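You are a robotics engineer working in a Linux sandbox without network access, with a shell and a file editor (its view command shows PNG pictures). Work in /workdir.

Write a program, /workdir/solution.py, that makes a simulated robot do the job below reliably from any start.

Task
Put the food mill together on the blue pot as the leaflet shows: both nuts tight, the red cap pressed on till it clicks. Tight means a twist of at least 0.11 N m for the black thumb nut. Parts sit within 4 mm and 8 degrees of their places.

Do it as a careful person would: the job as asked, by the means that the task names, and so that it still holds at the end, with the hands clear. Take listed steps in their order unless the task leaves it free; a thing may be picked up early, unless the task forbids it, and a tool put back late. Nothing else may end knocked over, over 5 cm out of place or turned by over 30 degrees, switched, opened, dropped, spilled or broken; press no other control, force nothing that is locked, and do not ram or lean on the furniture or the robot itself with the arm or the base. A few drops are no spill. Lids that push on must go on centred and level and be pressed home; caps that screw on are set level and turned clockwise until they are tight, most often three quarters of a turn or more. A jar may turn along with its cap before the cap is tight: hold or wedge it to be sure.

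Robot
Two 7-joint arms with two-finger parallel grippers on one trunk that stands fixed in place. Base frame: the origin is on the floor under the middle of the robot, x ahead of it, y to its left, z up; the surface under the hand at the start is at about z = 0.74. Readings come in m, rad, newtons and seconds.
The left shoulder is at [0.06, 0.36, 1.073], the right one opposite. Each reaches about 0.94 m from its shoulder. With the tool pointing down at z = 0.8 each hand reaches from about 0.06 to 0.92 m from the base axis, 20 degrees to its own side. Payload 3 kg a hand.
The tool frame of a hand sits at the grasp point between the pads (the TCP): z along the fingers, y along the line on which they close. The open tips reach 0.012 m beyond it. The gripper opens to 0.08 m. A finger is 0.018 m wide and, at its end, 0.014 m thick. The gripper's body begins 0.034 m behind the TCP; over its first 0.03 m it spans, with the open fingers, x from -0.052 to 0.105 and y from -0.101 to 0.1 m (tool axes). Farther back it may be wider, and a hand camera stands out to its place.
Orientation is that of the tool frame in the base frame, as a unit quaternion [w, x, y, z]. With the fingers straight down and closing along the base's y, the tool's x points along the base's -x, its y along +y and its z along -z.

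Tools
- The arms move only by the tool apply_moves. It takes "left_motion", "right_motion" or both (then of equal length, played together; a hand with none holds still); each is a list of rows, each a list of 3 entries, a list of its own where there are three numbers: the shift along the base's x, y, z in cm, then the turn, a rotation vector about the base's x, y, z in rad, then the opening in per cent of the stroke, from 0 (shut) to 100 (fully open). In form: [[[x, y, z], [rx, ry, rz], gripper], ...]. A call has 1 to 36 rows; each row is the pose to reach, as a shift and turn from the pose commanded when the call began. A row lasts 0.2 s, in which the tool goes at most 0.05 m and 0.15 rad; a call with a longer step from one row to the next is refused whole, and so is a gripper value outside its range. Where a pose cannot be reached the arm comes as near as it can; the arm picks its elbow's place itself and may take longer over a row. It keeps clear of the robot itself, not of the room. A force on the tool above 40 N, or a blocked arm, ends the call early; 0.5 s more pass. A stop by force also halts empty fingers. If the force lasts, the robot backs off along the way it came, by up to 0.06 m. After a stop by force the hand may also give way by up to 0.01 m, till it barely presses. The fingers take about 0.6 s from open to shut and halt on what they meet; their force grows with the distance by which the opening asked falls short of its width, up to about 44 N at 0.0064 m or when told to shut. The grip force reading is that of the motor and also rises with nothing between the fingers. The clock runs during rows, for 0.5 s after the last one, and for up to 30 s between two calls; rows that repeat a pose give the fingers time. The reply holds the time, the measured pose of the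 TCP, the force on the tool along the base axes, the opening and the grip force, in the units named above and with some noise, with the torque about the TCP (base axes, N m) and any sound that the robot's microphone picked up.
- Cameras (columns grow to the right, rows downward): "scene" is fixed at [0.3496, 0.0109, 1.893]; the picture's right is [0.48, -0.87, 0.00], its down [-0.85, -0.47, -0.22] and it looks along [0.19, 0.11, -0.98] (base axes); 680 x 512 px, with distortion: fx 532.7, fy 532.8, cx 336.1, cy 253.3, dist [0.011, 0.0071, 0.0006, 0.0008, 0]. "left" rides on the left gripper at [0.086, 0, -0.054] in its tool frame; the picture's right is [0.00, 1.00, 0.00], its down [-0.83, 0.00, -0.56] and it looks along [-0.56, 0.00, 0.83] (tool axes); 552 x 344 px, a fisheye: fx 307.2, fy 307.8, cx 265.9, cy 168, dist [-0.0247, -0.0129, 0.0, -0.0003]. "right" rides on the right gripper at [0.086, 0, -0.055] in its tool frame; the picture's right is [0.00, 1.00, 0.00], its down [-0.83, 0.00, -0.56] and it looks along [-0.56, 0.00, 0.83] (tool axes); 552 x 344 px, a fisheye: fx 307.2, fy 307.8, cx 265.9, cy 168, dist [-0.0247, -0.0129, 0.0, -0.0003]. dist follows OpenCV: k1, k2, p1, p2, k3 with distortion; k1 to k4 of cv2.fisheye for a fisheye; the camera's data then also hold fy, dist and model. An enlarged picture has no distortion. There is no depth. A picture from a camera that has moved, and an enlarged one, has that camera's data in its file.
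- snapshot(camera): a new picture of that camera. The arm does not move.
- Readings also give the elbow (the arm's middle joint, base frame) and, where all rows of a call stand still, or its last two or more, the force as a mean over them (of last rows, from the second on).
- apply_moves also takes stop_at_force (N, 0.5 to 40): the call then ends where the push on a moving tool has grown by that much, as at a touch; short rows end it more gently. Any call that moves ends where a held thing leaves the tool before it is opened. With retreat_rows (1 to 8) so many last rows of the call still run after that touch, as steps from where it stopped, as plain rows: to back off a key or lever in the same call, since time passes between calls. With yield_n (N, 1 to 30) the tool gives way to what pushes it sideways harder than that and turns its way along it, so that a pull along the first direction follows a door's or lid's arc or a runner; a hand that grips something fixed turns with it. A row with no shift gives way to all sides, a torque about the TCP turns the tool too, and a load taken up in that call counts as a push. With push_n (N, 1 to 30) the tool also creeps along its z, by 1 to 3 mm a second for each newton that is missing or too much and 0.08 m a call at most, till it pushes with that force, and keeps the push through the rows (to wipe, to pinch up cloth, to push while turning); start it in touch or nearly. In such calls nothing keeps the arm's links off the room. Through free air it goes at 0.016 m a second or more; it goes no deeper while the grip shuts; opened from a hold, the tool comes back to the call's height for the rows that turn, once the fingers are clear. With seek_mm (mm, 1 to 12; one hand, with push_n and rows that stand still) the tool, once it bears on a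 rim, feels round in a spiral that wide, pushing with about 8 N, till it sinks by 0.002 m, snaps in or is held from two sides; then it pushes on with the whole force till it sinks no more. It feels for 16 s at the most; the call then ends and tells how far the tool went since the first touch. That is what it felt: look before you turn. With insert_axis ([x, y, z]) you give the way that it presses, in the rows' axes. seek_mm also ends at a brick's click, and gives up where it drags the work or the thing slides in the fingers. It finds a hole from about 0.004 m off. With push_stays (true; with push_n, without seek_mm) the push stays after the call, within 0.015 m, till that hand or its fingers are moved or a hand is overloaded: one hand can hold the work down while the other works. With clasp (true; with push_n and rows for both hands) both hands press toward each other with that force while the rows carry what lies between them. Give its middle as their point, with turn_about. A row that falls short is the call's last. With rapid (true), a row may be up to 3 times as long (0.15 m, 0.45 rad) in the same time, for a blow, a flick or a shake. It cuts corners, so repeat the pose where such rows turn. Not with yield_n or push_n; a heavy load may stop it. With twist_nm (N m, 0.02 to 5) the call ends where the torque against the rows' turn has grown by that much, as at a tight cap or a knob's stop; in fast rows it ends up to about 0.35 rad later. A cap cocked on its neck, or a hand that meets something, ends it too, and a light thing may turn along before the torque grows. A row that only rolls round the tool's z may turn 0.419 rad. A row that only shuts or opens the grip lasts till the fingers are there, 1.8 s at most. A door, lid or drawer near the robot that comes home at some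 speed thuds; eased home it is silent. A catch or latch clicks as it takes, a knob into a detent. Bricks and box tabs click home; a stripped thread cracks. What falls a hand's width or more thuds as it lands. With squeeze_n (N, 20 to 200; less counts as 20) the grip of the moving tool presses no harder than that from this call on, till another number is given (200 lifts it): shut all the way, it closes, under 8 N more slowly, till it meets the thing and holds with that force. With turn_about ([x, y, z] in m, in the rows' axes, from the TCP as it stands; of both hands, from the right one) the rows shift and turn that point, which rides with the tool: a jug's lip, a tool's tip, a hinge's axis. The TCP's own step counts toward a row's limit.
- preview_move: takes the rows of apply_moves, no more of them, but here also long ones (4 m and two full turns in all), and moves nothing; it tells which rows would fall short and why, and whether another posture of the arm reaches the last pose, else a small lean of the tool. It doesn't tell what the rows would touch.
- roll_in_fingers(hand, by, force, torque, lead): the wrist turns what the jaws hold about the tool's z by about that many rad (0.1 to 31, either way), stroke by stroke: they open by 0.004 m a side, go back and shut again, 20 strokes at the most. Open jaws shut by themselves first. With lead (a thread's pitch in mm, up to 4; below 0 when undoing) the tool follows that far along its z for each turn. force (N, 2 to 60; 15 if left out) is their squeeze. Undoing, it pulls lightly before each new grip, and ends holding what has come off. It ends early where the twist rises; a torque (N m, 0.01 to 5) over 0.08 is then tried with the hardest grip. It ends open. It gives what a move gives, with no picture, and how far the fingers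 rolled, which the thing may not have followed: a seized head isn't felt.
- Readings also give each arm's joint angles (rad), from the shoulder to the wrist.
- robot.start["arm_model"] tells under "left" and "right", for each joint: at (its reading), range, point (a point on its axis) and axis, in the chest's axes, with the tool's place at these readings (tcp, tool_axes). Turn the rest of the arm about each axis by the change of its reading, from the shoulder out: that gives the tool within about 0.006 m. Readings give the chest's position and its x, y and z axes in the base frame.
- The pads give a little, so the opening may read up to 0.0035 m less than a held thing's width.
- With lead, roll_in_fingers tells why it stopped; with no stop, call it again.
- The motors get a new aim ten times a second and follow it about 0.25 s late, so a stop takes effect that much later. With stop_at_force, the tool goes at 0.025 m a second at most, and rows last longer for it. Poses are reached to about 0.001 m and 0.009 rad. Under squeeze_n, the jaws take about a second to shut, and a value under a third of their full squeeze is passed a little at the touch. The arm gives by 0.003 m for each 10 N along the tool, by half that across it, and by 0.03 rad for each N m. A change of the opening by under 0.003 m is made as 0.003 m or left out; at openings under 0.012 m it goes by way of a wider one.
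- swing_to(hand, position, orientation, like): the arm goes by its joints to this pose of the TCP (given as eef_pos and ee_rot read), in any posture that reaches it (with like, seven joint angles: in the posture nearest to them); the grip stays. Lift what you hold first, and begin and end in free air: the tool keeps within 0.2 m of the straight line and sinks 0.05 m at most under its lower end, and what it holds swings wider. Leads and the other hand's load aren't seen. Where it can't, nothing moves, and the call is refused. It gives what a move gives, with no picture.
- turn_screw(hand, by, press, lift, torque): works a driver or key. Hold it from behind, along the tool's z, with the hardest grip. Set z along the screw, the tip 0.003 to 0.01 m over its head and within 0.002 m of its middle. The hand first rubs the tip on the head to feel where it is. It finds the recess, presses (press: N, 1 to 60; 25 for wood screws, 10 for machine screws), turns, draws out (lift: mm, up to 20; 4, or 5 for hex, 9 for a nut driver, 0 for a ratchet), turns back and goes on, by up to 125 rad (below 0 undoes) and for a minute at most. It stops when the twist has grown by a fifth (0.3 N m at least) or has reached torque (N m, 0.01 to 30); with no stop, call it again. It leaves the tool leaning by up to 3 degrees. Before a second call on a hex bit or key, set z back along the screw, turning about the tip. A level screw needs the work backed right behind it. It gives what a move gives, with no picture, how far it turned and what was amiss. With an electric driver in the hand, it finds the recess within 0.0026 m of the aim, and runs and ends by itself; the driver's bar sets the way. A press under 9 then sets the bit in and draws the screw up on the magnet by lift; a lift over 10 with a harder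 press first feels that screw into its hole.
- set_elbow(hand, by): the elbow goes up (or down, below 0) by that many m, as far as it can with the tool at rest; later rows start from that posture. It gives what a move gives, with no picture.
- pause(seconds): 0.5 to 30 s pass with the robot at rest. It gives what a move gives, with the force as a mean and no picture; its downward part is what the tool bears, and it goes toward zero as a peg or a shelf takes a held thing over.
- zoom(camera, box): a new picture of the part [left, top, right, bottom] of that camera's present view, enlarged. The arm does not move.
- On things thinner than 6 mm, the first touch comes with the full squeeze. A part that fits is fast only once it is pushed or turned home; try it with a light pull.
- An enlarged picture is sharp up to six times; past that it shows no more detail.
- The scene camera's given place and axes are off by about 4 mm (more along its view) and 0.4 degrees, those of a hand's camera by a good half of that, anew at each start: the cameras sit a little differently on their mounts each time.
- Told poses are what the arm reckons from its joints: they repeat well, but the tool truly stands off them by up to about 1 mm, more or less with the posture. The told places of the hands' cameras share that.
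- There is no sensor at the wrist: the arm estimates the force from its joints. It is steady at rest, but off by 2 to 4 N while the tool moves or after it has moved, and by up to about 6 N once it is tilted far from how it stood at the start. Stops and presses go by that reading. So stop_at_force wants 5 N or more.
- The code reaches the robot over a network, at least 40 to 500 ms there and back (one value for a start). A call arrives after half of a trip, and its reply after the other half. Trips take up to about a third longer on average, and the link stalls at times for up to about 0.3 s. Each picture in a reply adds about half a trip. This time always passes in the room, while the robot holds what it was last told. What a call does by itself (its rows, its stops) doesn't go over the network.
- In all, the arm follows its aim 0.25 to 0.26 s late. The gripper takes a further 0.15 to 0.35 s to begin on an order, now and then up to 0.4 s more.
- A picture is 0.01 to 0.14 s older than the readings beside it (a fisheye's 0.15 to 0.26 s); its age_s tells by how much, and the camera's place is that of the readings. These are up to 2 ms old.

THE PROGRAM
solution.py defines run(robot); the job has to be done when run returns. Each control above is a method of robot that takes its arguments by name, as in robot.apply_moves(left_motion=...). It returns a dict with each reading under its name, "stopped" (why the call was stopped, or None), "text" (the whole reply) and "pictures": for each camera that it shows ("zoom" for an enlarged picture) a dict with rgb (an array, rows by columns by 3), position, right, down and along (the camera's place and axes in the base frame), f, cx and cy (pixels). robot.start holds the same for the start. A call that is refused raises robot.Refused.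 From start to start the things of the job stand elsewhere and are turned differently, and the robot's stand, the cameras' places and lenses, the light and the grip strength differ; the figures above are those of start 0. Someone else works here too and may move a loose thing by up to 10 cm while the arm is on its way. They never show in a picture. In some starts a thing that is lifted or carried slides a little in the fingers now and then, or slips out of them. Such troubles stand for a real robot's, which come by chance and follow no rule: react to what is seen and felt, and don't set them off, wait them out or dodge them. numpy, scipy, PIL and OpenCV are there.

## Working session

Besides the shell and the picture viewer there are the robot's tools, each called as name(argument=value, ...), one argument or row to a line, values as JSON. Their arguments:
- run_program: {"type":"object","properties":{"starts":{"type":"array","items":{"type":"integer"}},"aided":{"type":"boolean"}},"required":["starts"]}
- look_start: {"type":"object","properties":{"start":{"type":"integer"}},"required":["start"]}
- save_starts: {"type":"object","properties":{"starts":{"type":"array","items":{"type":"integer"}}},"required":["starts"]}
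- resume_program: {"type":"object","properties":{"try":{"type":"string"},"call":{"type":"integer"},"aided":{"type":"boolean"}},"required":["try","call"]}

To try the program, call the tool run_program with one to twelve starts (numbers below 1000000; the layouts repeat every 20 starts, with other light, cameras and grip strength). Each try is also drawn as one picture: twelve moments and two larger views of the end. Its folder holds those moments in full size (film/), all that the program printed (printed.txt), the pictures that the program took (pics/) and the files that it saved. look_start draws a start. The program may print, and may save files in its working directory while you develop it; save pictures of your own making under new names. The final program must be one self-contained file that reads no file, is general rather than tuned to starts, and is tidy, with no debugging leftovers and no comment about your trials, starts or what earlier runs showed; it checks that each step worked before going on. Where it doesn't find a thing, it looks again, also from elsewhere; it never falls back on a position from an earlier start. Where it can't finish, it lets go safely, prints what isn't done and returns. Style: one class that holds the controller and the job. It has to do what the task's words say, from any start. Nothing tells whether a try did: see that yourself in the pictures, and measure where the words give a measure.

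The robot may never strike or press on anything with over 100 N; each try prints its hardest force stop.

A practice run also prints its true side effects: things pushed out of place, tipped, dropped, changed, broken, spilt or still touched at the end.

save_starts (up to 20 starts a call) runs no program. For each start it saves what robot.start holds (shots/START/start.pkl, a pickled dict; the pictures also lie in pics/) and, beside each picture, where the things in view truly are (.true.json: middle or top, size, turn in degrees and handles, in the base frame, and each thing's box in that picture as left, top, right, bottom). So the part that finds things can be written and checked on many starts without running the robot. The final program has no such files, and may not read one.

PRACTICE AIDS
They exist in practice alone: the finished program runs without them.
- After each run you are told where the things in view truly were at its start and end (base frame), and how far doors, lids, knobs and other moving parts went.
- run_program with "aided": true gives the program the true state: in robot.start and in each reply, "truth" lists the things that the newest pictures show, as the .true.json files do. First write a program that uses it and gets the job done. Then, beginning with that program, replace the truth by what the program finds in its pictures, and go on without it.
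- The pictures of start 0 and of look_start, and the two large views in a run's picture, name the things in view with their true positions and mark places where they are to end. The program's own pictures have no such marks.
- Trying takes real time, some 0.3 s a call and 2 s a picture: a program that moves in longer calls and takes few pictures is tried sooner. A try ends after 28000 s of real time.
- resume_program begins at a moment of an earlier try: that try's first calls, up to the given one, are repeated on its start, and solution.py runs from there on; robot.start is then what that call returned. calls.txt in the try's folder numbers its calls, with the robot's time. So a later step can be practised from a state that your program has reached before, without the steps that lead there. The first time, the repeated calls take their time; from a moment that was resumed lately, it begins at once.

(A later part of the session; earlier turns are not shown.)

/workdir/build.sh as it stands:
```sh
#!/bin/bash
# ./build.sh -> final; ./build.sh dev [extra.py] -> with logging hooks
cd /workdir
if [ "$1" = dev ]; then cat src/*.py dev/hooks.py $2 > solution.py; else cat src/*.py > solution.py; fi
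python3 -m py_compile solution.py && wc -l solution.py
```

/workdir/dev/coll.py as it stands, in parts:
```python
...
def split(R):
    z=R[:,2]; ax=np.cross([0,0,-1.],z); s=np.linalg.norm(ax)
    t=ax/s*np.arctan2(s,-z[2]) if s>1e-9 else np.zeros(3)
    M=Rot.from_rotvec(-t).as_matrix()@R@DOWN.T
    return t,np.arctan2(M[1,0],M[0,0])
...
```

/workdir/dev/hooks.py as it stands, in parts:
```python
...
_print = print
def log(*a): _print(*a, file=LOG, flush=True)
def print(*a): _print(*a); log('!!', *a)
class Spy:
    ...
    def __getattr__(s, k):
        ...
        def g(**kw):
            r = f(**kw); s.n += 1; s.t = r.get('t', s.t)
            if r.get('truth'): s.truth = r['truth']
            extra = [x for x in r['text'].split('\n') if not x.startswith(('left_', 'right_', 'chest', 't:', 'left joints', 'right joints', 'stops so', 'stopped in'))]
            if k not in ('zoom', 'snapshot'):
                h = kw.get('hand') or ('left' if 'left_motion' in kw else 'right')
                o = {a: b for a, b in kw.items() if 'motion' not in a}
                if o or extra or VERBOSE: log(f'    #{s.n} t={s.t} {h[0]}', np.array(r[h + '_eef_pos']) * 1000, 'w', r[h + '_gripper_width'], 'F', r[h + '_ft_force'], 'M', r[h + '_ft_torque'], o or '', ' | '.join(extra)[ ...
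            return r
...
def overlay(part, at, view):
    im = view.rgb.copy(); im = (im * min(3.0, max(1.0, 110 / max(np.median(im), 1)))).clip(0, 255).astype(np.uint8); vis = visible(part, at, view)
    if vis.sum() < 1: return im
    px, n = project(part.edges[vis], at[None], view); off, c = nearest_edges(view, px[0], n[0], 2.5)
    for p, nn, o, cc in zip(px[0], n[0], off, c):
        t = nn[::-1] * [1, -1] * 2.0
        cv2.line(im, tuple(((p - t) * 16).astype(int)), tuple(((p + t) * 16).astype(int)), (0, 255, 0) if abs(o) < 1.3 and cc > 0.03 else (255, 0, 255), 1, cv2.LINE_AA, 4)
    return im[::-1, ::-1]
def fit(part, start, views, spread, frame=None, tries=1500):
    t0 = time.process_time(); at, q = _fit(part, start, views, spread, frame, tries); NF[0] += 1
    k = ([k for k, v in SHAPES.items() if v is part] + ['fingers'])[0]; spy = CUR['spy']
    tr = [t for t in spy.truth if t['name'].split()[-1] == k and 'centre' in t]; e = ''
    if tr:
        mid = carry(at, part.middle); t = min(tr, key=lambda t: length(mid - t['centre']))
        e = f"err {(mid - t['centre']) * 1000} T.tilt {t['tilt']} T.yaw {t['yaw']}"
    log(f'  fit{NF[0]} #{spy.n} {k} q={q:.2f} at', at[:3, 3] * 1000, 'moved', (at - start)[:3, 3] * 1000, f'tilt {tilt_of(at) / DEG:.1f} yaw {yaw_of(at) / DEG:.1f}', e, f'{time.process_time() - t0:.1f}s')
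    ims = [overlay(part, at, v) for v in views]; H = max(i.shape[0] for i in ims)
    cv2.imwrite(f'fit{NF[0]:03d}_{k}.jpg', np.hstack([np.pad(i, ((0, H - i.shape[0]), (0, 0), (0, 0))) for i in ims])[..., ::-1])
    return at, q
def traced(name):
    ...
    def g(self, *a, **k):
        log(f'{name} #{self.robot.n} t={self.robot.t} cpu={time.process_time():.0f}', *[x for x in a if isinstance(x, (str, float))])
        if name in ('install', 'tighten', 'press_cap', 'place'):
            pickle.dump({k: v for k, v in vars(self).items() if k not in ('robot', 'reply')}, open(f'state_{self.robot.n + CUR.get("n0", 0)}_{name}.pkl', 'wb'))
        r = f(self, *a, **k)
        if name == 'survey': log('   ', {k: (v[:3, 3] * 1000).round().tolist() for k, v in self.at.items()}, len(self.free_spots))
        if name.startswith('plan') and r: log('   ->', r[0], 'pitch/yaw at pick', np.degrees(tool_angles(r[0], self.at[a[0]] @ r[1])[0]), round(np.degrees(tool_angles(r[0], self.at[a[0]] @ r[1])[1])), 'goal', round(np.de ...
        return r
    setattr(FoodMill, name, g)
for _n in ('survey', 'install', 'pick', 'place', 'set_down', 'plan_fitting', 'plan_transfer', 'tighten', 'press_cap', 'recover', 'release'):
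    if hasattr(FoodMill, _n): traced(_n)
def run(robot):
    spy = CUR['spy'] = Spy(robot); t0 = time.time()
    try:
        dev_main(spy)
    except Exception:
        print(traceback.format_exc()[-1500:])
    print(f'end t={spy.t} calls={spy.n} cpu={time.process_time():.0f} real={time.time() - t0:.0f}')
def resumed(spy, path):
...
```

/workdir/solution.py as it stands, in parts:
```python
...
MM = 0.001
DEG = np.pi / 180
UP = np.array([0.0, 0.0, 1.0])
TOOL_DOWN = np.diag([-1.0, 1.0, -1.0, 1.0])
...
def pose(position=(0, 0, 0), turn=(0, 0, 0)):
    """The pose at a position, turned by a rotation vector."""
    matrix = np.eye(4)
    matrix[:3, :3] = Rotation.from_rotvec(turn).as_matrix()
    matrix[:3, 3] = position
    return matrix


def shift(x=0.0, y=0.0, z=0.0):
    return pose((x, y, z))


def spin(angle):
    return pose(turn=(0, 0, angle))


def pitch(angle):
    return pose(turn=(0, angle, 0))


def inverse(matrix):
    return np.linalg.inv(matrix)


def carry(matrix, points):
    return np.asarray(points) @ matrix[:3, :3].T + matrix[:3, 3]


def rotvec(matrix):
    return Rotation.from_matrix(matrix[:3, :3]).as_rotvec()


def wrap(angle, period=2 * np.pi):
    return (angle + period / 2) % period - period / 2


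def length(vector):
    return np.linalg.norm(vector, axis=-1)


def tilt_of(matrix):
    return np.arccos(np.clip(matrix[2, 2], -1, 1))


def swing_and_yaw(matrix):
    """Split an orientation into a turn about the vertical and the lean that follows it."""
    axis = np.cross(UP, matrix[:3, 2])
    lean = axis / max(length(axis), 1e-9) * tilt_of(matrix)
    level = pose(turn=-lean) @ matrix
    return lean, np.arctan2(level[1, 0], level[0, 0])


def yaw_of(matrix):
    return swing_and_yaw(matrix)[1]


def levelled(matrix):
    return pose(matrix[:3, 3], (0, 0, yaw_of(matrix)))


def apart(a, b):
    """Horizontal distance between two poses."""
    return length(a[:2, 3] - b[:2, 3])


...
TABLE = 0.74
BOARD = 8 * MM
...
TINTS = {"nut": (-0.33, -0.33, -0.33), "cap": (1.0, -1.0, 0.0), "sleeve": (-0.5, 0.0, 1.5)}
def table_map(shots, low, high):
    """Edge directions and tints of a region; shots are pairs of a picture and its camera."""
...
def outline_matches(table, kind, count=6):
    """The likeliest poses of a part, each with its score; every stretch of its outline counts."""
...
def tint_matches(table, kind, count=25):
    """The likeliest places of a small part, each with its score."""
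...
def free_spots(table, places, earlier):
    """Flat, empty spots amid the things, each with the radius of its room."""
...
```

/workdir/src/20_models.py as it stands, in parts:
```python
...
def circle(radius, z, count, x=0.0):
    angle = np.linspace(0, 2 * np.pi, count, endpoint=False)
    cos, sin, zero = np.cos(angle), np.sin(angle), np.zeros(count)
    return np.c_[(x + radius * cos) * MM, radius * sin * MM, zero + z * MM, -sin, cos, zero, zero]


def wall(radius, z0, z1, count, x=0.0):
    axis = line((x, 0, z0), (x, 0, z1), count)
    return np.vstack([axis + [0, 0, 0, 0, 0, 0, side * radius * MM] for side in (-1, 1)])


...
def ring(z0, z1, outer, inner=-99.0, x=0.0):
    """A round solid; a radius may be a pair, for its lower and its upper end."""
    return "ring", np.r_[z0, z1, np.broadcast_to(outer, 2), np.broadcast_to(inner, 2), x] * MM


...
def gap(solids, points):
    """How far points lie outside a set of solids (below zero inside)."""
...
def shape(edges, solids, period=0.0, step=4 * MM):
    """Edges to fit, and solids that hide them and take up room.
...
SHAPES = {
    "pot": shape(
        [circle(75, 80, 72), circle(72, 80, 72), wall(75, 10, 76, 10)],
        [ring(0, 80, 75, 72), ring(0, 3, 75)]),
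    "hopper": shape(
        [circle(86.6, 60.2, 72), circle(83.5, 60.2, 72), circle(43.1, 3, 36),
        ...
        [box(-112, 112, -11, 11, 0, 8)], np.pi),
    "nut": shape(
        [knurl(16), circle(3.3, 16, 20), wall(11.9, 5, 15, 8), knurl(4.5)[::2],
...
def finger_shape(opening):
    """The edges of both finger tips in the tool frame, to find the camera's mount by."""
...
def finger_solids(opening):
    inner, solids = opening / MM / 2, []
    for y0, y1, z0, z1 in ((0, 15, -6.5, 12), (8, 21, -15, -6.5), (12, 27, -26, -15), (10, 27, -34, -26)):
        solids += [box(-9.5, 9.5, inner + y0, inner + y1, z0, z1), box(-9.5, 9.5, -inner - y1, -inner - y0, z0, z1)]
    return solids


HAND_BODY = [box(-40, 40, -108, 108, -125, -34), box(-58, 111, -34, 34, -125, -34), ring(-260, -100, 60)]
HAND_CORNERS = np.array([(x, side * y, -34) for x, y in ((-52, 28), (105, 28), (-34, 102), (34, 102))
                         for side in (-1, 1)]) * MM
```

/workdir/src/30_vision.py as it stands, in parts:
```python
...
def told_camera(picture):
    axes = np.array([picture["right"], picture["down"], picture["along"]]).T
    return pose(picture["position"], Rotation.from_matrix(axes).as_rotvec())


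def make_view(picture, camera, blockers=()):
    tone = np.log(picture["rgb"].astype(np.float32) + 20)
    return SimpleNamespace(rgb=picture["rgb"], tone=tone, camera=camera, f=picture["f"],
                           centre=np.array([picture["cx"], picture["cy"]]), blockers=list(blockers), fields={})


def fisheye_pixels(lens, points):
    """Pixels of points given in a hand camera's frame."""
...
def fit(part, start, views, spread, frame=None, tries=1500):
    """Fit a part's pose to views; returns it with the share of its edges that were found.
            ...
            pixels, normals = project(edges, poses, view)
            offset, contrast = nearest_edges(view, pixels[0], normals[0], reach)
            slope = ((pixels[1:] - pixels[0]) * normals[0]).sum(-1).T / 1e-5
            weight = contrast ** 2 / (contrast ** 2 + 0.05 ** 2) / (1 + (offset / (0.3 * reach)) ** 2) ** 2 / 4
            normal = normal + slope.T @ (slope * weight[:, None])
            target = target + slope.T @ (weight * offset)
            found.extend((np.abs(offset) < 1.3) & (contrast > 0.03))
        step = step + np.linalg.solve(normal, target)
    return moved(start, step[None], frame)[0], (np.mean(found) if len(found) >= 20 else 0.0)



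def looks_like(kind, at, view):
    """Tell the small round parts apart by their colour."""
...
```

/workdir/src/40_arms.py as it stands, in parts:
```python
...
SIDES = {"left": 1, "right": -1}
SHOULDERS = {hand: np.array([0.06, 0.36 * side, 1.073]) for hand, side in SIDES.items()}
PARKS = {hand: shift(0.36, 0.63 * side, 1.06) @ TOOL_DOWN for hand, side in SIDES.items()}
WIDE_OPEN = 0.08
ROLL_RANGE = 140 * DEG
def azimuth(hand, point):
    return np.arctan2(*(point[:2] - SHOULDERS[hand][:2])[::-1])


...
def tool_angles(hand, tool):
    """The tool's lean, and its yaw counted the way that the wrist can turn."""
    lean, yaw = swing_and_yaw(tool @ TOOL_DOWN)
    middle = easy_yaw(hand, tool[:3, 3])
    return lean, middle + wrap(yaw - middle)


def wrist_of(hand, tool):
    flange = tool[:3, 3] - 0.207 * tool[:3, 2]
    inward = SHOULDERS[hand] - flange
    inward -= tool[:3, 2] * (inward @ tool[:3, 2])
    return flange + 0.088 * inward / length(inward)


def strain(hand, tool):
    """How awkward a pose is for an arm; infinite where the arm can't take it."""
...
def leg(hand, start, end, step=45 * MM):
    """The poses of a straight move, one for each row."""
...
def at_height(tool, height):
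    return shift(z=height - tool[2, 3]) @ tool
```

View /workdir/pics/m.png

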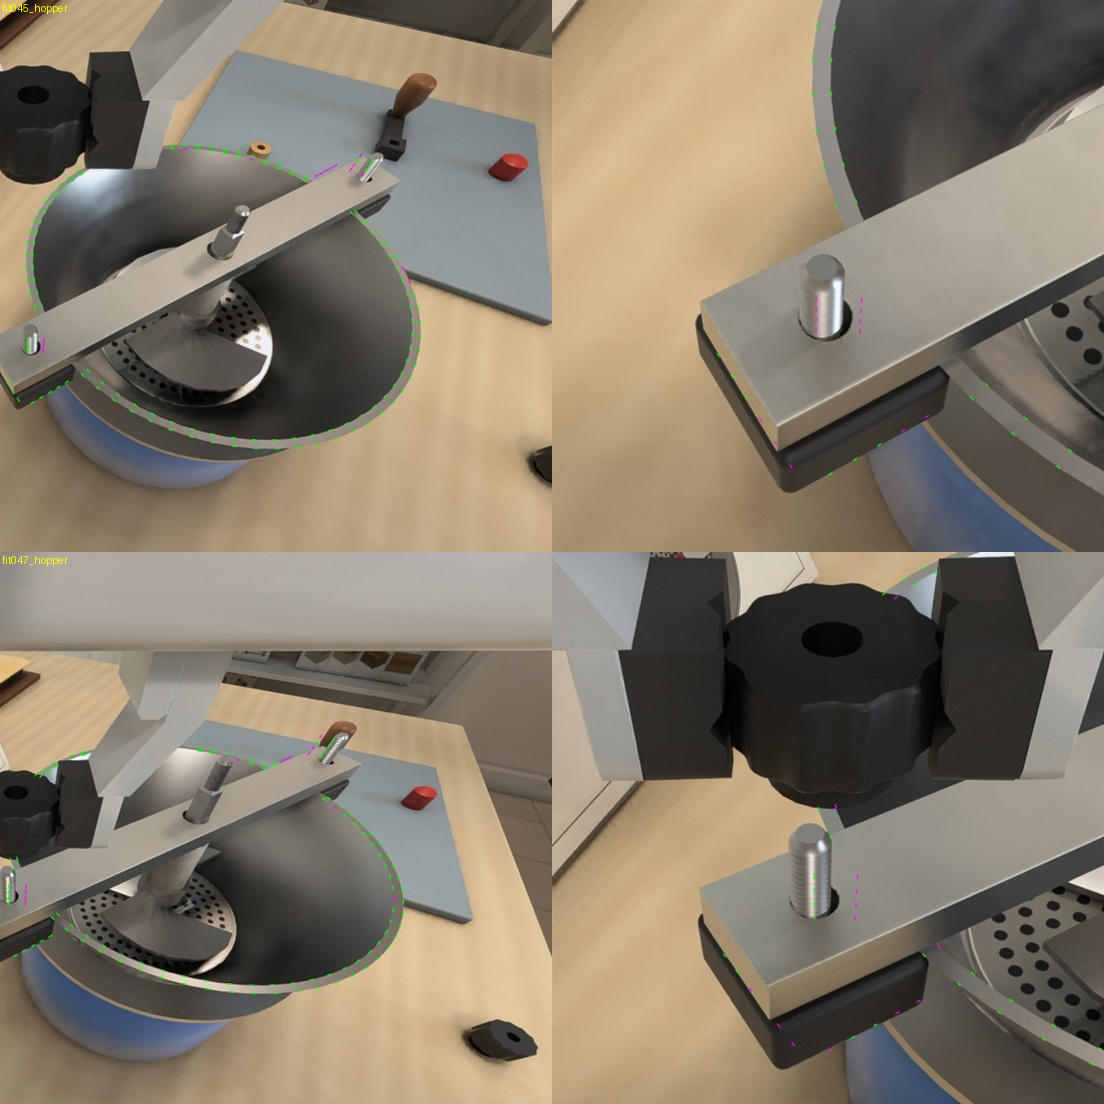

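```bash
cd /workdir && mkdir -p old && cp src/50_job.py old/50_job_v1.py && python3 - <<'EOF'
import re
p='src/20_models.py'; s=open(p).read()
s=s.replace('''    "nut": shape(''','''    "stud": shape(
        [wall(3, 1, 10.5, 10), circle(2.1, 13, 16), circle(3, 0.1, 16)],
        [ring(0, 11, 3), ring(11, 13, (3, 2.1))]),
    "nut": shape(''')
open(p,'w').write(s)
p='src/40_arms.py'; s=open(p).read()
s=s.replace('''WIDE_OPEN = 0.08''','''PARK_JOINTS = [-0.73, -0.5, 0.0, 2.5, 0.0, 1.15, -0.73]
WIDE_OPEN = 0.08''')
open(p,'w').write(s)
p='src/30_vision.py'; s=open(p).read()
s=s.replace('else 0.0)\n\n\n\ndef looks','else 0.0)\n\n\ndef looks')
open(p,'w').write(s)
EOF
cat > src/45_steps.py <<'EOF'


# ------------------------------------------------------------- the leaflet

def step(base, seat, entry, grip, width, drop=0.0, guide=None):
    """One step of the leaflet, in millimetres.

    The part's foot goes to seat on its base, centred on the guide if it has one,
    and first meets it entry higher up. It is gripped at the height grip, where it
    is so wide, and is let go drop over its seat.
    """
    return SimpleNamespace(base=base, guide=guide, seat=shift(*np.array(seat) * MM), entry=entry * MM,
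                           grip=grip * MM, width=width * MM, drop=drop * MM)


STEPS = {
    "hopper": step("pot", (0, 0, 60), 20, 51.6, 4.0),
    "disc": step("hopper", (0, 0, 3), 12, 22.5, 17.3, drop=2.5),
    "paddle": step("disc", (0, 0, 5), 13, 57, 9.2),
    "sleeve": step("paddle", (0, 0, 24), 62, 27, 19.2, drop=3.5),
    "bar": step("hopper", (0, 0, 60), 25, 13.7, 21.7, guide="paddle"),
    "nut 1": step("bar", (98.1, 0, 8), 13, 15, 23.0, drop=7, guide="stud 1"),
    "nut 2": step("bar", (-98.1, 0, 8), 13, 15, 23.0, drop=7, guide="stud 2"),
    "crank": step("paddle", (0, 0, 62), 24, 15, 19.2),
    "cap": step("paddle", (0, 0, 74), 12, 15, 19.2),
}
LOOK_GAP = 15 * MM
LOOK_ASIDE = 35 * MM
PICK_GAP = 45 * MM
FINGER_PLAY = 16 * MM
OFF_GROOVE = 2.5 * MM
THREAD_LEAD = MM
NUT_TORQUE = 0.2
CAP_FORCE = 30
NUDGES = 0.6 * MM * np.array([(0, 0), (1, 0), (-1, 0), (0, 1), (0, -1), (1.5, 1.5), (-1.5, -1.5), (1.5, -1.5),
                              (-1.5, 1.5), (2.2, 0), (-2.2, 0)])


def kind_of(name):
    return name.split()[0]


def shape_of(name):
    return SHAPES[kind_of(name)]


def spread_of(name, sideways, upward, tilt, turn):
    """How far a fit may stray, in millimetres and degrees."""
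    turn = min(turn * DEG, shape_of(name).period / 2)
    return [sideways * MM, sideways * MM, upward * MM, tilt * DEG, tilt * DEG, turn]


def ways_to_hold(name, at):
    """Tool poses in a part's frame, each with its pitch from the part's axis.

    Round parts are held beside the groove in the pads, in which they can wedge.
    """
    part, spec = shape_of(name), STEPS[name]
    if name == "hopper":
        rim = shift(0, 80 * MM, spec.grip) @ pose(turn=(-33 * DEG, 0, 0))
        return [(spin(turn) @ rim @ spin(flip) @ TOOL_DOWN, 0.0)
                for turn in np.arange(24) * 15 * DEG for flip in (0, np.pi)]
    lean = at[:3, :3].T @ swing_and_yaw(at)[0]
    level = np.arctan2(lean[1], lean[0]) - np.pi / 2
    if tilt_of(at) < 35 * DEG:
        turns, pitches = level + np.arange(24) * 15 * DEG, np.outer([0, 12, 22, 35, 50, 65], (-1, 1)).ravel()[1:]
        middle = min(spec.grip, part.height - 6 * MM)
        offset = shift(-OFF_GROOVE * (part.period < np.pi or name == "paddle"), 0, middle - spec.grip)
    else:
        turns, pitches = (level, level + np.pi), np.arange(-160, 161, 3)
        middle, offset = part.middle[2] + MM, shift(z=-4 * MM)
    return [(shift(z=middle) @ spin(turn) @ TOOL_DOWN @ pitch(angle) @ offset, angle)
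            for turn in ((0, np.pi) if name in ("bar", "crank") else turns) for angle in pitches * DEG]


def blindness(name, grasp):
    """What it costs to hold a part so that it hides its own seat from the camera."""
    facing = np.arctan2(grasp[1, 0], grasp[0, 0])
    if name == "paddle":
        return min(abs(wrap(facing - 150 * DEG, np.pi)) / (25 * DEG), 1.0)
    return np.inf if name == "crank" and abs(facing) < np.pi / 2 else 0.0
EOF
cat > src/50_job.py <<'EOF'


# --------------------------------------------------------------------- job

class FoodMill:
    """Drives the robot through the job. A step that goes wrong raises RuntimeError and is begun again."""

    def __init__(self, robot):
        self.robot, self.reply = robot, robot.start
        self.lenses = {hand: robot.start["pictures"][hand] for hand in SIDES}
        self.mounts = {hand: inverse(self.tool(hand)) @ told_camera(self.lenses[hand]) for hand in SIDES}
        self.calibrated = set()
        self.openings = {hand: WIDE_OPEN for hand in SIDES}
        self.at = {}
        self.seated = []
        self.free_spots = []
        self.load = None

    # ------------------------------------------------------------- moving

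    def tool(self, hand):
        w, x, y, z = self.reply[hand + "_ee_rot"]
        return pose(self.reply[hand + "_eef_pos"], Rotation.from_quat([x, y, z, w]).as_rotvec())

    def width(self, hand):
        return self.reply[hand + "_gripper_width"]

    def send(self, hand, steps, **options):
        """Play rows of shifts and turns; returns why they were stopped, if they were."""
        percent = float(np.clip(100 * self.openings[hand] / WIDE_OPEN, 0, 100))
        rows = [[(100 * np.asarray(way, float)).tolist(), np.asarray(turn, float).tolist(), percent]
                for way, turn in steps]
        self.reply = self.robot.apply_moves(**{hand + "_motion": rows}, **options)
        if self.load and self.width(self.load.hand) < STEPS[self.load.name].width / 2:
            raise RuntimeError(f"the {self.load.name} slipped out of the fingers")
        return self.reply["stopped"]

    def follow(self, hand, poses, batch=22, **options):
        base = self.tool(hand)
        for first in range(0, len(poses), batch):
            part = poses[first:first + batch]
            stopped = self.send(hand, [((at - base)[:3, 3], rotvec(at @ inverse(base))) for at in part], **options)
            if stopped:
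                return stopped
            base = part[-1]
        return None

    def go(self, hand, *stations, step=45 * MM, settle=2):
        """Move through stations in free air."""
        poses = [self.tool(hand)]
        for station in stations:
            poses += leg(hand, poses[-1], station, step)
        stopped = self.follow(hand, poses[1:] + poses[-1:] * settle)
        if stopped or length((self.tool(hand) - stations[-1])[:3, 3]) > 8 * MM:
            raise RuntimeError(stopped or f"the {hand} arm fell short")

    def home_in(self, hand, goal):
        """Take a pose as exactly as the arm can."""
        for _ in range(4):
            self.go(hand, goal, step=15 * MM)
            if length((self.tool(hand) - goal)[:2, 3]) < 0.25 * MM:
                break

    def feel(self, hand, goal, force=6, step=MM):
        """Move slowly toward a pose; true if the tool met something on the way."""
        way = length((goal - self.tool(hand))[:3, 3])
        poses = leg(hand, self.tool(hand), goal, max(step, way / 33))
        return bool(self.follow(hand, poses + poses[-1:], batch=36, stop_at_force=force))

    def set_opening(self, hand, opening):
        self.openings[hand] = opening
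        self.send(hand, [(np.zeros(3), np.zeros(3))])

    def clearance(self, hand, tool, opening, without=None, load=None):
        """The least gap between the hand in a pose, with its load, and all that is known."""
        clouds = [carry(at, shape_of(name).cloud) for name, at in self.at.items()
                  if name != without and apart(at, tool) < 0.3 + 2 * shape_of(name).radius]
        cloud = np.vstack(clouds + [np.zeros((1, 3))])
        least = length(cloud - wrist_of(hand, tool)).min() - 70 * MM
        cloud = cloud[length(cloud - tool[:3, 3]) < 0.24]
        least = gap(HAND_BODY + finger_solids(opening), carry(inverse(tool), cloud)).min(initial=least)
        if load:
            least = gap(shape_of(load.name).solids, carry(inverse(tool @ load.pose), cloud)).min(initial=least)
        return least

    def travel(self, hand, goal, settle=2):
        """Go to a pose over the top of everything, with the other hand out of the way."""
        if goal is not PARKS[hand]:
            self.park("right" if hand == "left" else "left")
        start = self.tool(hand)
        lowest = TABLE + (0.13 if apart(start, goal) > 0.05 else 0.05)
        for height in np.arange(max(min(start[2, 3], goal[2, 3]), lowest), 1.2, 0.02):
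            rise, sink = at_height(start, max(height, start[2, 3])), at_height(goal, max(height, goal[2, 3]))
            if all(self.clearance(hand, tool, self.openings[hand] or self.width(hand), load=self.load) > 12 * MM
                   for tool in [rise] + leg(hand, rise, sink, 25 * MM)[:-1]):
                break
        stations = [station for station, end in ((rise, start), (sink, goal)) if station[2, 3] > end[2, 3] + MM]
        self.go(hand, *stations, goal, settle=settle)

    def twisted(self, hand):
        """Whether an arm's elbow has wandered far from the top."""
        return abs(self.reply[hand + "_joint angles"][2]) > 0.7

    def park(self, hand):
        """Take an arm aside, and put its elbow back up."""
        if apart(self.tool(hand), PARKS[hand]) > 0.02:
            self.travel(hand, PARKS[hand], settle=0)
        if self.twisted(hand):
            x, y, z, w = Rotation.from_matrix(PARKS[hand][:3, :3]).as_quat().tolist()
            self.reply = self.robot.swing_to(hand=hand, position=PARKS[hand][:3, 3].tolist(),
                                             orientation=[w, x, y, z], like=PARK_JOINTS)

    # ------------------------------------------------------------- seeing

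    def view(self, hand, point, radius, without=None):
        """An enlarged picture of the surroundings of a point."""
        tool, lens = self.tool(hand), self.lenses[hand]
        camera = tool @ self.mounts[hand]
        local = carry(inverse(camera), point)
        half = max(np.arctan2(radius, length(local)) * lens["f"], 46)
        middle, size = fisheye_pixels(lens, local), np.array(lens["rgb"].shape[1::-1])
        low = np.clip(middle - half, 0, size - 92)
        box = np.r_[low, np.clip(middle + half, low + 92, size)]
        picture = self.robot.zoom(camera=hand, box=[int(side) for side in box])["pictures"]["zoom"]
        things = dict(self.at, **({self.load.name: tool @ self.load.pose} if self.load else {}))
        hidden = (without, "leaflet", "hopper" if without and kind_of(without) == "stud" else None)
        blockers = [(shape_of(name).solids, at) for name, at in things.items()
                    if name not in hidden and length(at[:2, 3] - point[:2]) < 0.2]
        return make_view(picture, camera, [(finger_solids(self.width(hand)), tool)] + blockers)

    def view_of(self, name, hand, margin):
        part = shape_of(name)
        return self.view(hand, carry(self.at[name], part.middle), max(0.85 * part.radius + margin, 25 * MM), name)

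    def calibrate(self, hand):
        """Find how the camera truly sits, from the finger tips in its picture."""
        tool, opening = self.tool(hand), self.width(hand)
        views = [self.view(hand, carry(tool, (0, side * (opening / 2 + 7 * MM), 0)), 22 * MM) for side in (-1, 1)]
        for view in views:
            view.blockers = []
        seen, quality = fit(finger_shape(opening), tool, views, [7 * MM] * 3 + [0.15 * DEG] * 3,
                            views[0].camera, tries=8000)
        if quality > 0.7:
            self.mounts[hand] = inverse(seen) @ views[0].camera
            self.calibrated.add(hand)

    def refine(self, name, views, *spread, tries=1500):
        """Fit a thing near where it is thought to be; returns the pose and the fit's quality."""
        part, start = shape_of(name), self.at[name]
        at, quality = fit(part, start, views, spread_of(name, *spread), start @ shift(*part.middle), tries)
        return at, quality * looks_like(kind_of(name), at, views[0])

    def identify(self, name, hand):
        """Fit a thing whose place is only roughly known; a small loose one may lie any way up."""
        part, start = shape_of(name), self.at[name]
        view = self.view_of(name, hand, 22 * MM)
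        best = self.refine(name, [view], 4, 5, 3, 15, tries=3000)
        if best[1] > 0.75:
            return best
        if kind_of(name) not in TINTS or start[2, 3] > TABLE + 40 * MM:
            return max(best, self.refine(name, [view], 8, 8, 18, 15, tries=15000), key=lambda found: found[1])
        middle = np.r_[carry(start, part.middle)[:2], TABLE + BOARD / 2]
        stances = [shift(z=part.middle[2]) @ pitch(turn) for turn in (0, np.pi)]
        stances += [shift(z=11 * MM) @ spin(turn) @ pitch(np.pi / 2) for turn in np.arange(8) * 45 * DEG]
        for number, stance in enumerate(stances):
            if number == 2 and best[1] > 0.75:
                break
            centre = shift(*middle) @ stance
            at, quality = fit(part, centre @ shift(*-part.middle), [view],
                              spread_of(name, 9, 9, 8 if number < 2 else 26, 15), centre, 6000)
            if quality > best[1] + 0.04 and looks_like(kind_of(name), at, view):
                best = at, quality
        return best

    def viewpoints(self, name):
        """Hands and poses from which to look at a thing, the nearest first."""
        part = shape_of(name)
        middle = carry(self.at[name], part.middle)
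        found = []
        for hand in SIDES:
            bearing = azimuth(hand, middle)
            for turn in (0, -1.1, 1.1):
                for back in (0, 0.05, 0.1):
                    tool = (shift(*middle) @ spin(bearing) @ shift(-back, 0, 0.09 + part.radius)
                            @ spin(turn) @ TOOL_DOWN)
                    if np.isfinite(strain(hand, tool)) and self.clearance(hand, tool, WIDE_OPEN) > 12 * MM:
                        cost = length(middle - SHOULDERS[hand]) + apart(tool, self.tool(hand)) + abs(turn) / 10
                        found.append((cost + 3 * back, hand, tool))
                        break
        return [(hand, tool) for _, hand, tool in sorted(found, key=lambda entry: entry[0])]

    def inspect(self, name):
        """Look closely at a thing where it is thought to be; true if it is there."""
        for hand, tool in self.viewpoints(name)[:2]:
            self.openings[hand] = WIDE_OPEN
            self.travel(hand, tool)
            at, quality = self.identify(name, hand)
            if quality > 0.6:
                self.at[name] = levelled(at) if tilt_of(at) < 2.5 * DEG else at
                return True
        return False

    def locate(self, name):
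        """Make sure of a thing's pose, searching the table if it isn't where it was."""
        false_leads = []
        for attempt in range(4):
            if name in self.at and self.inspect(name):
                return
            if name in self.at:
                false_leads.append((kind_of(name), self.at.pop(name)))
            self.survey(0.03 * (attempt % 3 - 1), false_leads)
        raise RuntimeError(f"the {name} is nowhere to be seen")

    def survey(self, offset=0.0, false_leads=()):
        """Fly both cameras over the table and note where the loose things are."""
        shots = []
        for hand, lanes in (("right", (-0.32, -0.10)), ("left", (0.12, 0.34, 0.56))):
            stations = [(0.40, 22), (0.55, 22), (0.65, 3)]
            self.openings[hand] = WIDE_OPEN
            for y in lanes:
                for x, lean in stations:
                    tool = pitch(lean * DEG) @ TOOL_DOWN
                    tool[:3, 3] = (x + offset / 2, y + offset, 1.12) - (tool @ self.mounts[hand])[:3, 3]
                    self.travel(hand, tool, settle=1)
                    if hand not in self.calibrated:
                        self.calibrate(hand)
                    shots.append((hand, self.robot.snapshot(camera=hand)["pictures"][hand], self.tool(hand)))
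                stations.reverse()
        table = table_map([(picture, tool @ self.mounts[hand]) for hand, picture, tool in shots],
                          (0.2, -0.62), (1.02, 0.8))
        self.at = {name: self.at[name] for name in self.seated if name in self.at}
        for name in ("leaflet", "hopper", "pot", "bar", "crank", "disc", "cap", "nut 1", "nut 2",
                     "paddle", "sleeve", "bush"):
            if name not in self.at:
                self.note_best_match(table, name, false_leads)
        self.free_spots = free_spots(table, [at[:2, 3] for name, at in self.at.items() if name != "leaflet"],
                                     self.free_spots)

    def note_best_match(self, table, name, false_leads):
        kind, part = kind_of(name), shape_of(name)
        matches = [] if kind in ("nut", "cap") else outline_matches(table, kind)
        matches = [match for match in matches if match[0] > {"leaflet": 0.25, "sleeve": 0.3, "bush": 0.3}.get(kind, 0)]
        for _, at in matches + (tint_matches(table, kind) if kind in TINTS else []):
            middle = carry(at, part.middle)[:2]
            taken = any(length(carry(there, shape_of(other).cloud)[:, :2] - middle).min() < 11 * MM
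                        for other, there in self.at.items() if (other, kind) != ("paddle", "bush"))
            if not taken and not any(kind == lead and apart(at, there) < 10 * MM for lead, there in false_leads):
                self.at[name] = at
                return

    # ----------------------------------------------------------- planning

    def grasps(self, name, most_pitch):
        """Ways to take a part, as (cost, hand, tool pose in the part's frame, pitch), the best first."""
        at, part, opening = self.at[name], shape_of(name), STEPS[name].width + FINGER_PLAY
        floor = max(TABLE, carry(at, part.cloud)[:, 2].min() - MM)
        tips = np.array([(x, y, 12 * MM) for x in (-9 * MM, 9 * MM) for y in (-0.03, 0.03)])
        found = []
        for grasp, angle in ways_to_hold(name, at):
            grasp = grasp @ shift(z=-np.clip(floor + MM - carry(at @ grasp, tips)[:, 2].min(), 0, 3 * MM))
            tool = at @ grasp
            if abs(angle) > most_pitch or carry(tool, HAND_CORNERS)[:, 2].min() < TABLE + BOARD + 1.5 * MM:
                continue
            for hand in SIDES:
                cost = max(strain(hand, tool), strain(hand, tool @ shift(z=-PICK_GAP)))
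                if np.isfinite(cost):
                    around = min(self.clearance(hand, tool @ shift(z=-back), opening, without=name)
                                 for back in (0, PICK_GAP))
                    own = gap(HAND_BODY + finger_solids(opening), carry(inverse(grasp), part.cloud)).min()
                    if min(around, own) > MM:
                        found.append((cost + max(0, 1 - around / (20 * MM)) * 2, hand, grasp, angle))
        return sorted(found, key=lambda entry: entry[0])

    def seat(self, name, yaw=0.0):
        """Where a part belongs, turned as near to a yaw as the leaflet allows."""
        spec = STEPS[name]
        entry = (self.at[spec.base] @ spec.seat @ shift(z=spec.entry))[:3, 3]
        if spec.guide in self.at:
            guide = self.at[spec.guide]
            entry[:2] = carry(guide, (0, 0, entry[2] - guide[2, 3]))[:2]
        if name == "hopper":
            wanted = wrap(azimuth("left", entry) + np.pi / 2 - yaw, np.pi)
            yaw += np.sign(wanted) * max(abs(wanted) - 15 * DEG, 0)
        elif name in ("paddle", "bar", "crank"):
            wanted = yaw_of(self.at["paddle"]) + np.pi / 2 if name == "crank" else yaw_of(self.at["hopper"])
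            yaw += wrap(wanted - yaw, np.pi)
        return pose(entry - spec.entry * UP, yaw * UP)

    def plan_fitting(self, name):
        """The hand, grasp and final yaw with which a part can go straight to its seat, if any."""
        spec, best = STEPS[name], (np.inf, None)
        yaws = {round(wrap(yaw_of(self.seat(name, yaw))), 3) for yaw in np.arange(24) * 15 * DEG}
        seats = [(yaw, self.seat(name, yaw)) for yaw in sorted(yaws)]
        for cost, hand, grasp, angle in self.grasps(name, 25 * DEG):
            cost += abs(angle) / (15 * DEG) + blindness(name, grasp)
            if cost >= best[0]:
                continue
            options = [(max(strain(hand, seat @ shift(z=rise) @ grasp) for rise in (0, spec.entry + 0.08)), yaw, seat)
                       for yaw, seat in seats]
            for extra, yaw, seat in sorted(options, key=lambda entry: entry[0]):
                if cost + extra >= best[0]:
                    break
                tool = seat @ shift(z=spec.drop) @ grasp
                if self.clearance(hand, tool, spec.width + 10 * MM, without=name) > 0.7 * MM:
                    best = cost + extra, (hand, grasp, yaw)
        return best[1]

    def resting_spots(self, name):
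        """Free spots for a part within the left hand's reach, each with a cost, the best first."""
        radius = length(shape_of(name).cloud[:, :2]).max()
        others = np.vstack([carry(at, shape_of(other).cloud)[:, :2] for other, at in self.at.items() if other != name])
        found = []
        for spot, flat in self.free_spots:
            room = length(others - spot).min() - radius
            cost = strain("left", pose(np.r_[spot, TABLE], azimuth("left", spot) * UP) @ TOOL_DOWN)
            cost += length(spot - self.at[name][:2, 3]) + max(0, 1 - room / 0.07) + max(0, 1 - flat / (radius + 0.02))
            if room > 10 * MM and np.isfinite(cost):
                found.append((cost, spot))
        return sorted(found, key=lambda entry: entry[0])

    def plan_transfer(self, name):
        """The hand, grasp and resting pose that make a part easier to take: nearer, upright, or turned."""
        part, best = shape_of(name), (np.inf, None)
        spots = self.resting_spots(name)[:40:2]
        for cost, hand, grasp, angle in self.grasps(name, np.pi):
            leftover = np.clip(0, -22 * DEG - angle, 38 * DEG - angle)
            cost += abs(leftover) / (2 * DEG)
            stance = pose(turn=grasp[:3, 1] * leftover)
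            stance[2, 3] = TABLE - carry(stance, part.cloud)[:, 2].min()
            for extra, spot in spots:
                for heading in np.arange(12) * 30 * DEG * (cost + extra < best[0]):
                    rest = shift(*spot) @ spin(heading) @ stance
                    total = cost + extra + strain(hand, rest @ grasp)
                    if name == "crank":
                        total += strain("left", levelled(rest) @ TOOL_DOWN)
                    if total < best[0] and self.clearance(hand, rest @ grasp, WIDE_OPEN, without=name) > 10 * MM:
                        best = total, (hand, grasp, rest)
        if best[1] is None:
            raise RuntimeError(f"no hand can take the {name}")
        return best[1]

    # ----------------------------------------------------------- handling

    def close_on(self, name, hand, tool):
        """Bring the open fingers down around a part, and shut them."""
        spec = STEPS[name]
        self.openings[hand] = spec.width + FINGER_PLAY
        self.go(hand, tool @ shift(z=-28 * MM), step=15 * MM, settle=1)
        self.feel(hand, tool, force=8, step=3 * MM)
        arrived = length((self.tool(hand) - tool)[:3, 3]) < 4 * MM
        if arrived:
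            self.set_opening(hand, 0)
        if not arrived or abs(self.width(hand) - spec.width) > 2.5 * MM:
            self.let_go(name, hand)
            raise RuntimeError(f"the fingers missed the {name}")

    def let_go(self, name, hand):
        """Open as wide as there is room for, and draw back."""
        openings = STEPS[name].width + np.array([36, 26, 16]) * MM
        roomy = [wide for wide in openings if self.clearance(hand, self.tool(hand), wide, without=name) > 3 * MM]
        self.set_opening(hand, max(roomy, default=STEPS[name].width + 11 * MM))
        self.go(hand, self.tool(hand) @ shift(z=-PICK_GAP), step=15 * MM, settle=0)

    def approach(self, name, hand, grasp):
        """Hover at a part and look once more at how it lies."""
        self.openings[hand] = STEPS[name].width + FINGER_PLAY + 20 * MM * (name != "hopper")
        self.travel(hand, self.at[name] @ grasp @ shift(z=-PICK_GAP))
        at, quality = self.refine(name, [self.view_of(name, hand, 12 * MM)], 4, 3, 1.5, 3)
        if quality < 0.5:
            raise RuntimeError(f"the {name} is no longer where it was")
        self.at[name] = levelled(at) if tilt_of(self.at[name]) < 2.5 * DEG else at

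    def pick(self, name, hand, grasp):
        self.approach(name, hand, grasp)
        self.close_on(name, hand, self.at[name] @ grasp)
        at = self.at.pop(name)
        self.load = SimpleNamespace(name=name, hand=hand, pose=inverse(self.tool(hand)) @ at, origin=at)
        self.go(hand, shift(z=30 * MM) @ self.tool(hand), step=10 * MM, settle=0)

    def measure_load(self):
        """Find how the part lies in the fingers; it may have slid along the pads or swung between them."""
        load = self.load
        tool, part = self.tool(load.hand), shape_of(load.name)
        start = tool @ load.pose
        view = self.view(load.hand, carry(start, part.middle), max(0.9 * part.radius, 35 * MM), load.name)
        turn = min(part.period / 2, (15 if kind_of(load.name) == "nut" else 4) * DEG)
        closing = start[:3, :3].T @ tool[:3, 1]
        frame = pose(tool[:3, 3], rotvec(start @ spin(np.arctan2(closing[1], closing[0]) - np.pi / 2)))
        at, quality = fit(part, start, [view], [6 * MM, 1.5 * MM, 6 * MM, 2 * DEG, 12 * DEG, turn],
                          tool if load.name == "hopper" else frame, 6000)
        if quality < 0.5:
            raise RuntimeError(f"the {load.name} doesn't lie in the fingers as it should")
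        load.pose = inverse(tool) @ at

    def release(self):
        load, self.load = self.load, None
        self.at[load.name] = self.tool(load.hand) @ load.pose
        self.let_go(load.name, load.hand)

    def set_down(self, rest):
        """Lower the load onto the table or a board, and let it go."""
        hand, tool = self.load.hand, rest @ inverse(self.load.pose)
        self.travel(hand, shift(z=BOARD + 12 * MM) @ tool, settle=0)
        self.feel(hand, shift(z=-2 * MM) @ tool)
        self.release()

    def over_seat(self, yaw, height):
        """The tool's pose that holds the load at a height over its seat."""
        return self.seat(self.load.name, yaw) @ shift(z=height) @ inverse(self.load.pose)

    def line_up(self, yaw):
        """Look at the load and its seat from the left, from the right and from just above."""
        name, hand = self.load.name, self.load.hand
        spec, sightings = STEPS[name], {}
        top = max(carry(self.at[other], shape_of(other).cloud)[:, 2].max() for other in self.seated)
        high = max(spec.entry + 2 * LOOK_GAP, top + LOOK_GAP - self.seat(name)[2, 3])
        for side, height in ((1, high), (-1, high), (0, spec.entry + LOOK_GAP)):
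            tool = self.over_seat(yaw, height)
            self.travel(hand, shift(*side * LOOK_ASIDE * tool[:2, 1]) @ tool)
            if side >= 0:
                self.measure_load()
            for thing in filter(None, (spec.base, spec.guide)):
                if kind_of(thing) == "stud" and side > 0:
                    self.at[thing] = self.at[spec.base] @ spec.seat
                views = sightings.setdefault(thing, [])
                views.append(self.view_of(thing, hand, 10 * MM))
                if thing in ("paddle", "disc"):
                    views.append(self.view(hand, carry(self.seat(name), (0, 0, spec.entry)), 25 * MM, thing))
                spread = (5, 2, 1, 5) if side > 0 else (1.5, 1, 0.5, 1)
                at, quality = self.refine(thing, views, *((2, 1, 0.1, 0) if kind_of(thing) == "stud" else spread))
                if quality < 0.5:
                    raise RuntimeError(f"the {thing} is no longer where it was")
                self.at[thing] = at

    def insert(self, yaw):
        """Lower the load onto its seat by feel, trying a little to the side wherever it catches."""
        name, hand = self.load.name, self.load.hand
        spec = STEPS[name]
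        height = spec.entry
        for nudge in NUDGES:
            self.home_in(hand, shift(*nudge) @ self.over_seat(yaw, height + 2.5 * MM))
            bottom = self.over_seat(yaw, spec.drop or -1.5 * MM)
            self.feel(hand, at_height(self.tool(hand), bottom[2, 3]))
            height = (self.tool(hand) - self.over_seat(yaw, 0))[2, 3]
            if height < spec.drop + 2.5 * MM or name == "cap":
                return
        raise RuntimeError(f"the {name} won't go into its place")

    def sits(self, name):
        """Whether a part, as last seen, is on its seat."""
        at = self.at[name]
        error = inverse(self.seat(name, yaw_of(at))) @ at
        rise = STEPS[name].entry if kind_of(name) in ("nut", "cap") else 2.5 * MM
        return (length(error[:2, 3]) < 3 * MM and -3 * MM < error[2, 3] < rise
                and length(rotvec(error)) < (10 if kind_of(name) in ("nut", "cap") else 5) * DEG)

    # -------------------------------------------------------------- steps

    def install(self, name):
        """Bring a part to its seat, by way of a better spot if need be, until it is seen to sit."""
        for _ in range(6):
            for hand in filter(self.twisted, SIDES):
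                self.park(hand)
            self.locate(name)
            if self.sits(name):
                self.seated.append(name)
                return
            plan = self.plan_fitting(name)
            hand, grasp, goal = plan or self.plan_transfer(name)
            self.pick(name, hand, grasp)
            if plan:
                self.line_up(goal)
                self.insert(goal)
                self.release()
            else:
                self.set_down(goal)
        raise RuntimeError(f"the {name} doesn't stay in its place")

    def roll(self, hand, angle, sink=0.0, pace=0.4, **options):
        """Turn the upright tool about its axis; returns how far it turned and whether it was stopped."""
        before, count = tool_angles(hand, self.tool(hand))[1], int(np.ceil(abs(angle) / pace))
        axis = -self.tool(hand)[:3, 2]
        stopped = self.send(hand, [(-sink * part * axis, angle * part * axis)
                                   for part in np.arange(1, count + 1) / count], **options)
        return tool_angles(hand, self.tool(hand))[1] - before, bool(stopped)

    def tighten(self, name):
        raise NotImplementedError

    def press_cap(self, name):
        raise NotImplementedError

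    def recover(self):
        """Get the hands free after something went wrong."""
        load = self.load
        if load and self.width(load.hand) > STEPS[load.name].width / 2:
            self.set_down(load.origin)
        elif load:
            self.load = None
            self.set_opening(load.hand, WIDE_OPEN)

    def persist(self, action, name):
        """Try a step until it has worked; false if it never does."""
        for _ in range(6):
            try:
                self.recover()
                action(name)
                return True
            except (RuntimeError, self.robot.Refused) as trouble:
                print(f"{name}: {trouble}")
        return False

    def assemble(self):
        self.survey()
        self.locate("pot")
        self.seated.append("pot")
        for name in STEPS:
            if not self.persist(self.install, name):
                print("not done:", name)
                break
        for hand in SIDES:
            self.park(hand)


def run(robot):
    FoodMill(robot).assemble()
EOF
python3 - <<'EOF'
p='/workdir/dev/hooks.py'; s=open(p).read()
s=s.replace("""def print(*a): _print(*a); log('!!', *a)""","""TROUBLES = [0]; MAX_TROUBLES = 4
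class Enough(BaseException): pass
def print(*a):
    _print(*a); log('!!', *a); TROUBLES[0] += 1
    if TROUBLES[0] == MAX_TROUBLES: raise Enough()""")
s=s.replace("""h = kw.get('hand') or ('left' if 'left_motion' in kw else 'right')""","""h = s.h = kw.get('hand') or ('left' if 'left_motion' in kw else 'right' if 'right_motion' in kw else vars(s).get('h', 'left'))""")
s=s.replace("""    ims = [overlay(part, at, v) for v in views]; H""","""    pickle.dump(dict(kind=k, start=start, spread=spread, frame=frame, tries=tries, at=at, q=q, truth=tr, views=[dict(jpg=cv2.imencode('.jpg', v.rgb, [1, 95])[1], camera=v.camera, f=v.f, centre=v.centre, blockers=v.blockers) for v in views]), open(f'fit{NF[0]:03d}_{k}.pkl', 'wb'))
    ims = [overlay(part, at, v) for v in views]; H""")
s=s.replace("""*[x for x in a if isinstance(x, (str, float))])""","""*[x for x in a if isinstance(x, (str, float))], *(['J', [self.reply[h + '_joint angles'][:3] for h in SIDES]] if name in ('install', 'line_up') else []))""")
s=s.replace("('install', 'tighten', 'press_cap', 'place')","('install', 'tighten', 'press_cap', 'line_up', 'insert')")
s=s.replace("'pick', 'place', 'set_down'","'pick', 'line_up', 'insert', 'set_down'").replace(", 'recover', 'release')",", 'release')")
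s=s.replace("    except Exception:\n        print(traceback.format_exc()[-1500:])\n    print(","    except Enough: pass\n    except Exception:\n        TROUBLES[0] = 99; print(traceback.format_exc()[-1500:])\n    TROUBLES[0] = 99; print(")
open(p,'w').write(s)
EOF
./build.sh && cat > dev/t20.py <<'EOF'
import sys,pickle,glob,time; sys.path.insert(0,'/workdir')
from solution import *
np.set_printoptions(precision=3,suppress=True,linewidth=200)
def st(p):
    m=FoodMill.__new__(FoodMill); vars(m).update(pickle.load(open(p,'rb'))); return m
def show(m,name):
    t=time.time(); r=m.plan_fitting(name)
    kind='fit'
    if not r:
        kind='transfer'
        try: r=m.plan_transfer(name)
        except RuntimeError as e: print(name,e); return
    l,y=tool_angles(r[0],m.at[name]@r[1])
    print(name,kind,r[0],'lean',np.degrees(l).round(),'yaw',round(np.degrees(y)),'pitch',round(180-tilt_of(r[1])/DEG), round(np.degrees(r[2])) if kind=='fit' else (r[2][:3,3],round(tilt_of(r[2])/DEG)),f'{time.time()-t:.1f}s')
if __name__=='__main__':
  for s,name in ((1,'disc'),(5,'disc'),(0,'paddle')):
    f=sorted(glob.glob(f'/workdir/runs/013_start{s}/state_*_install.pkl'),key=lambda x:int(x.split('_')[-2]))[-1]
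    m=st(f); show(m,name)
EOF
python3 dev/t20.py
```

```text
1241 solution.py
disc transfer right lean [  3. -12.   0.] yaw 15 pitch 12 (array([ 0.6 , -0.06,  0.74]), 0) 3.1s
disc transfer right lean [0. 0. 0.] yaw 60 pitch 0 (array([0.56, 0.  , 0.74]), 0) 2.0s
paddle transfer left lean [42. -1.  0.] yaw -82 pitch 65 (array([0.52 , 0.34 , 0.748]), 27) 4.6s
```

```bash
cd /workdir && ./build.sh dev
```

```text
1315 solution.py
```

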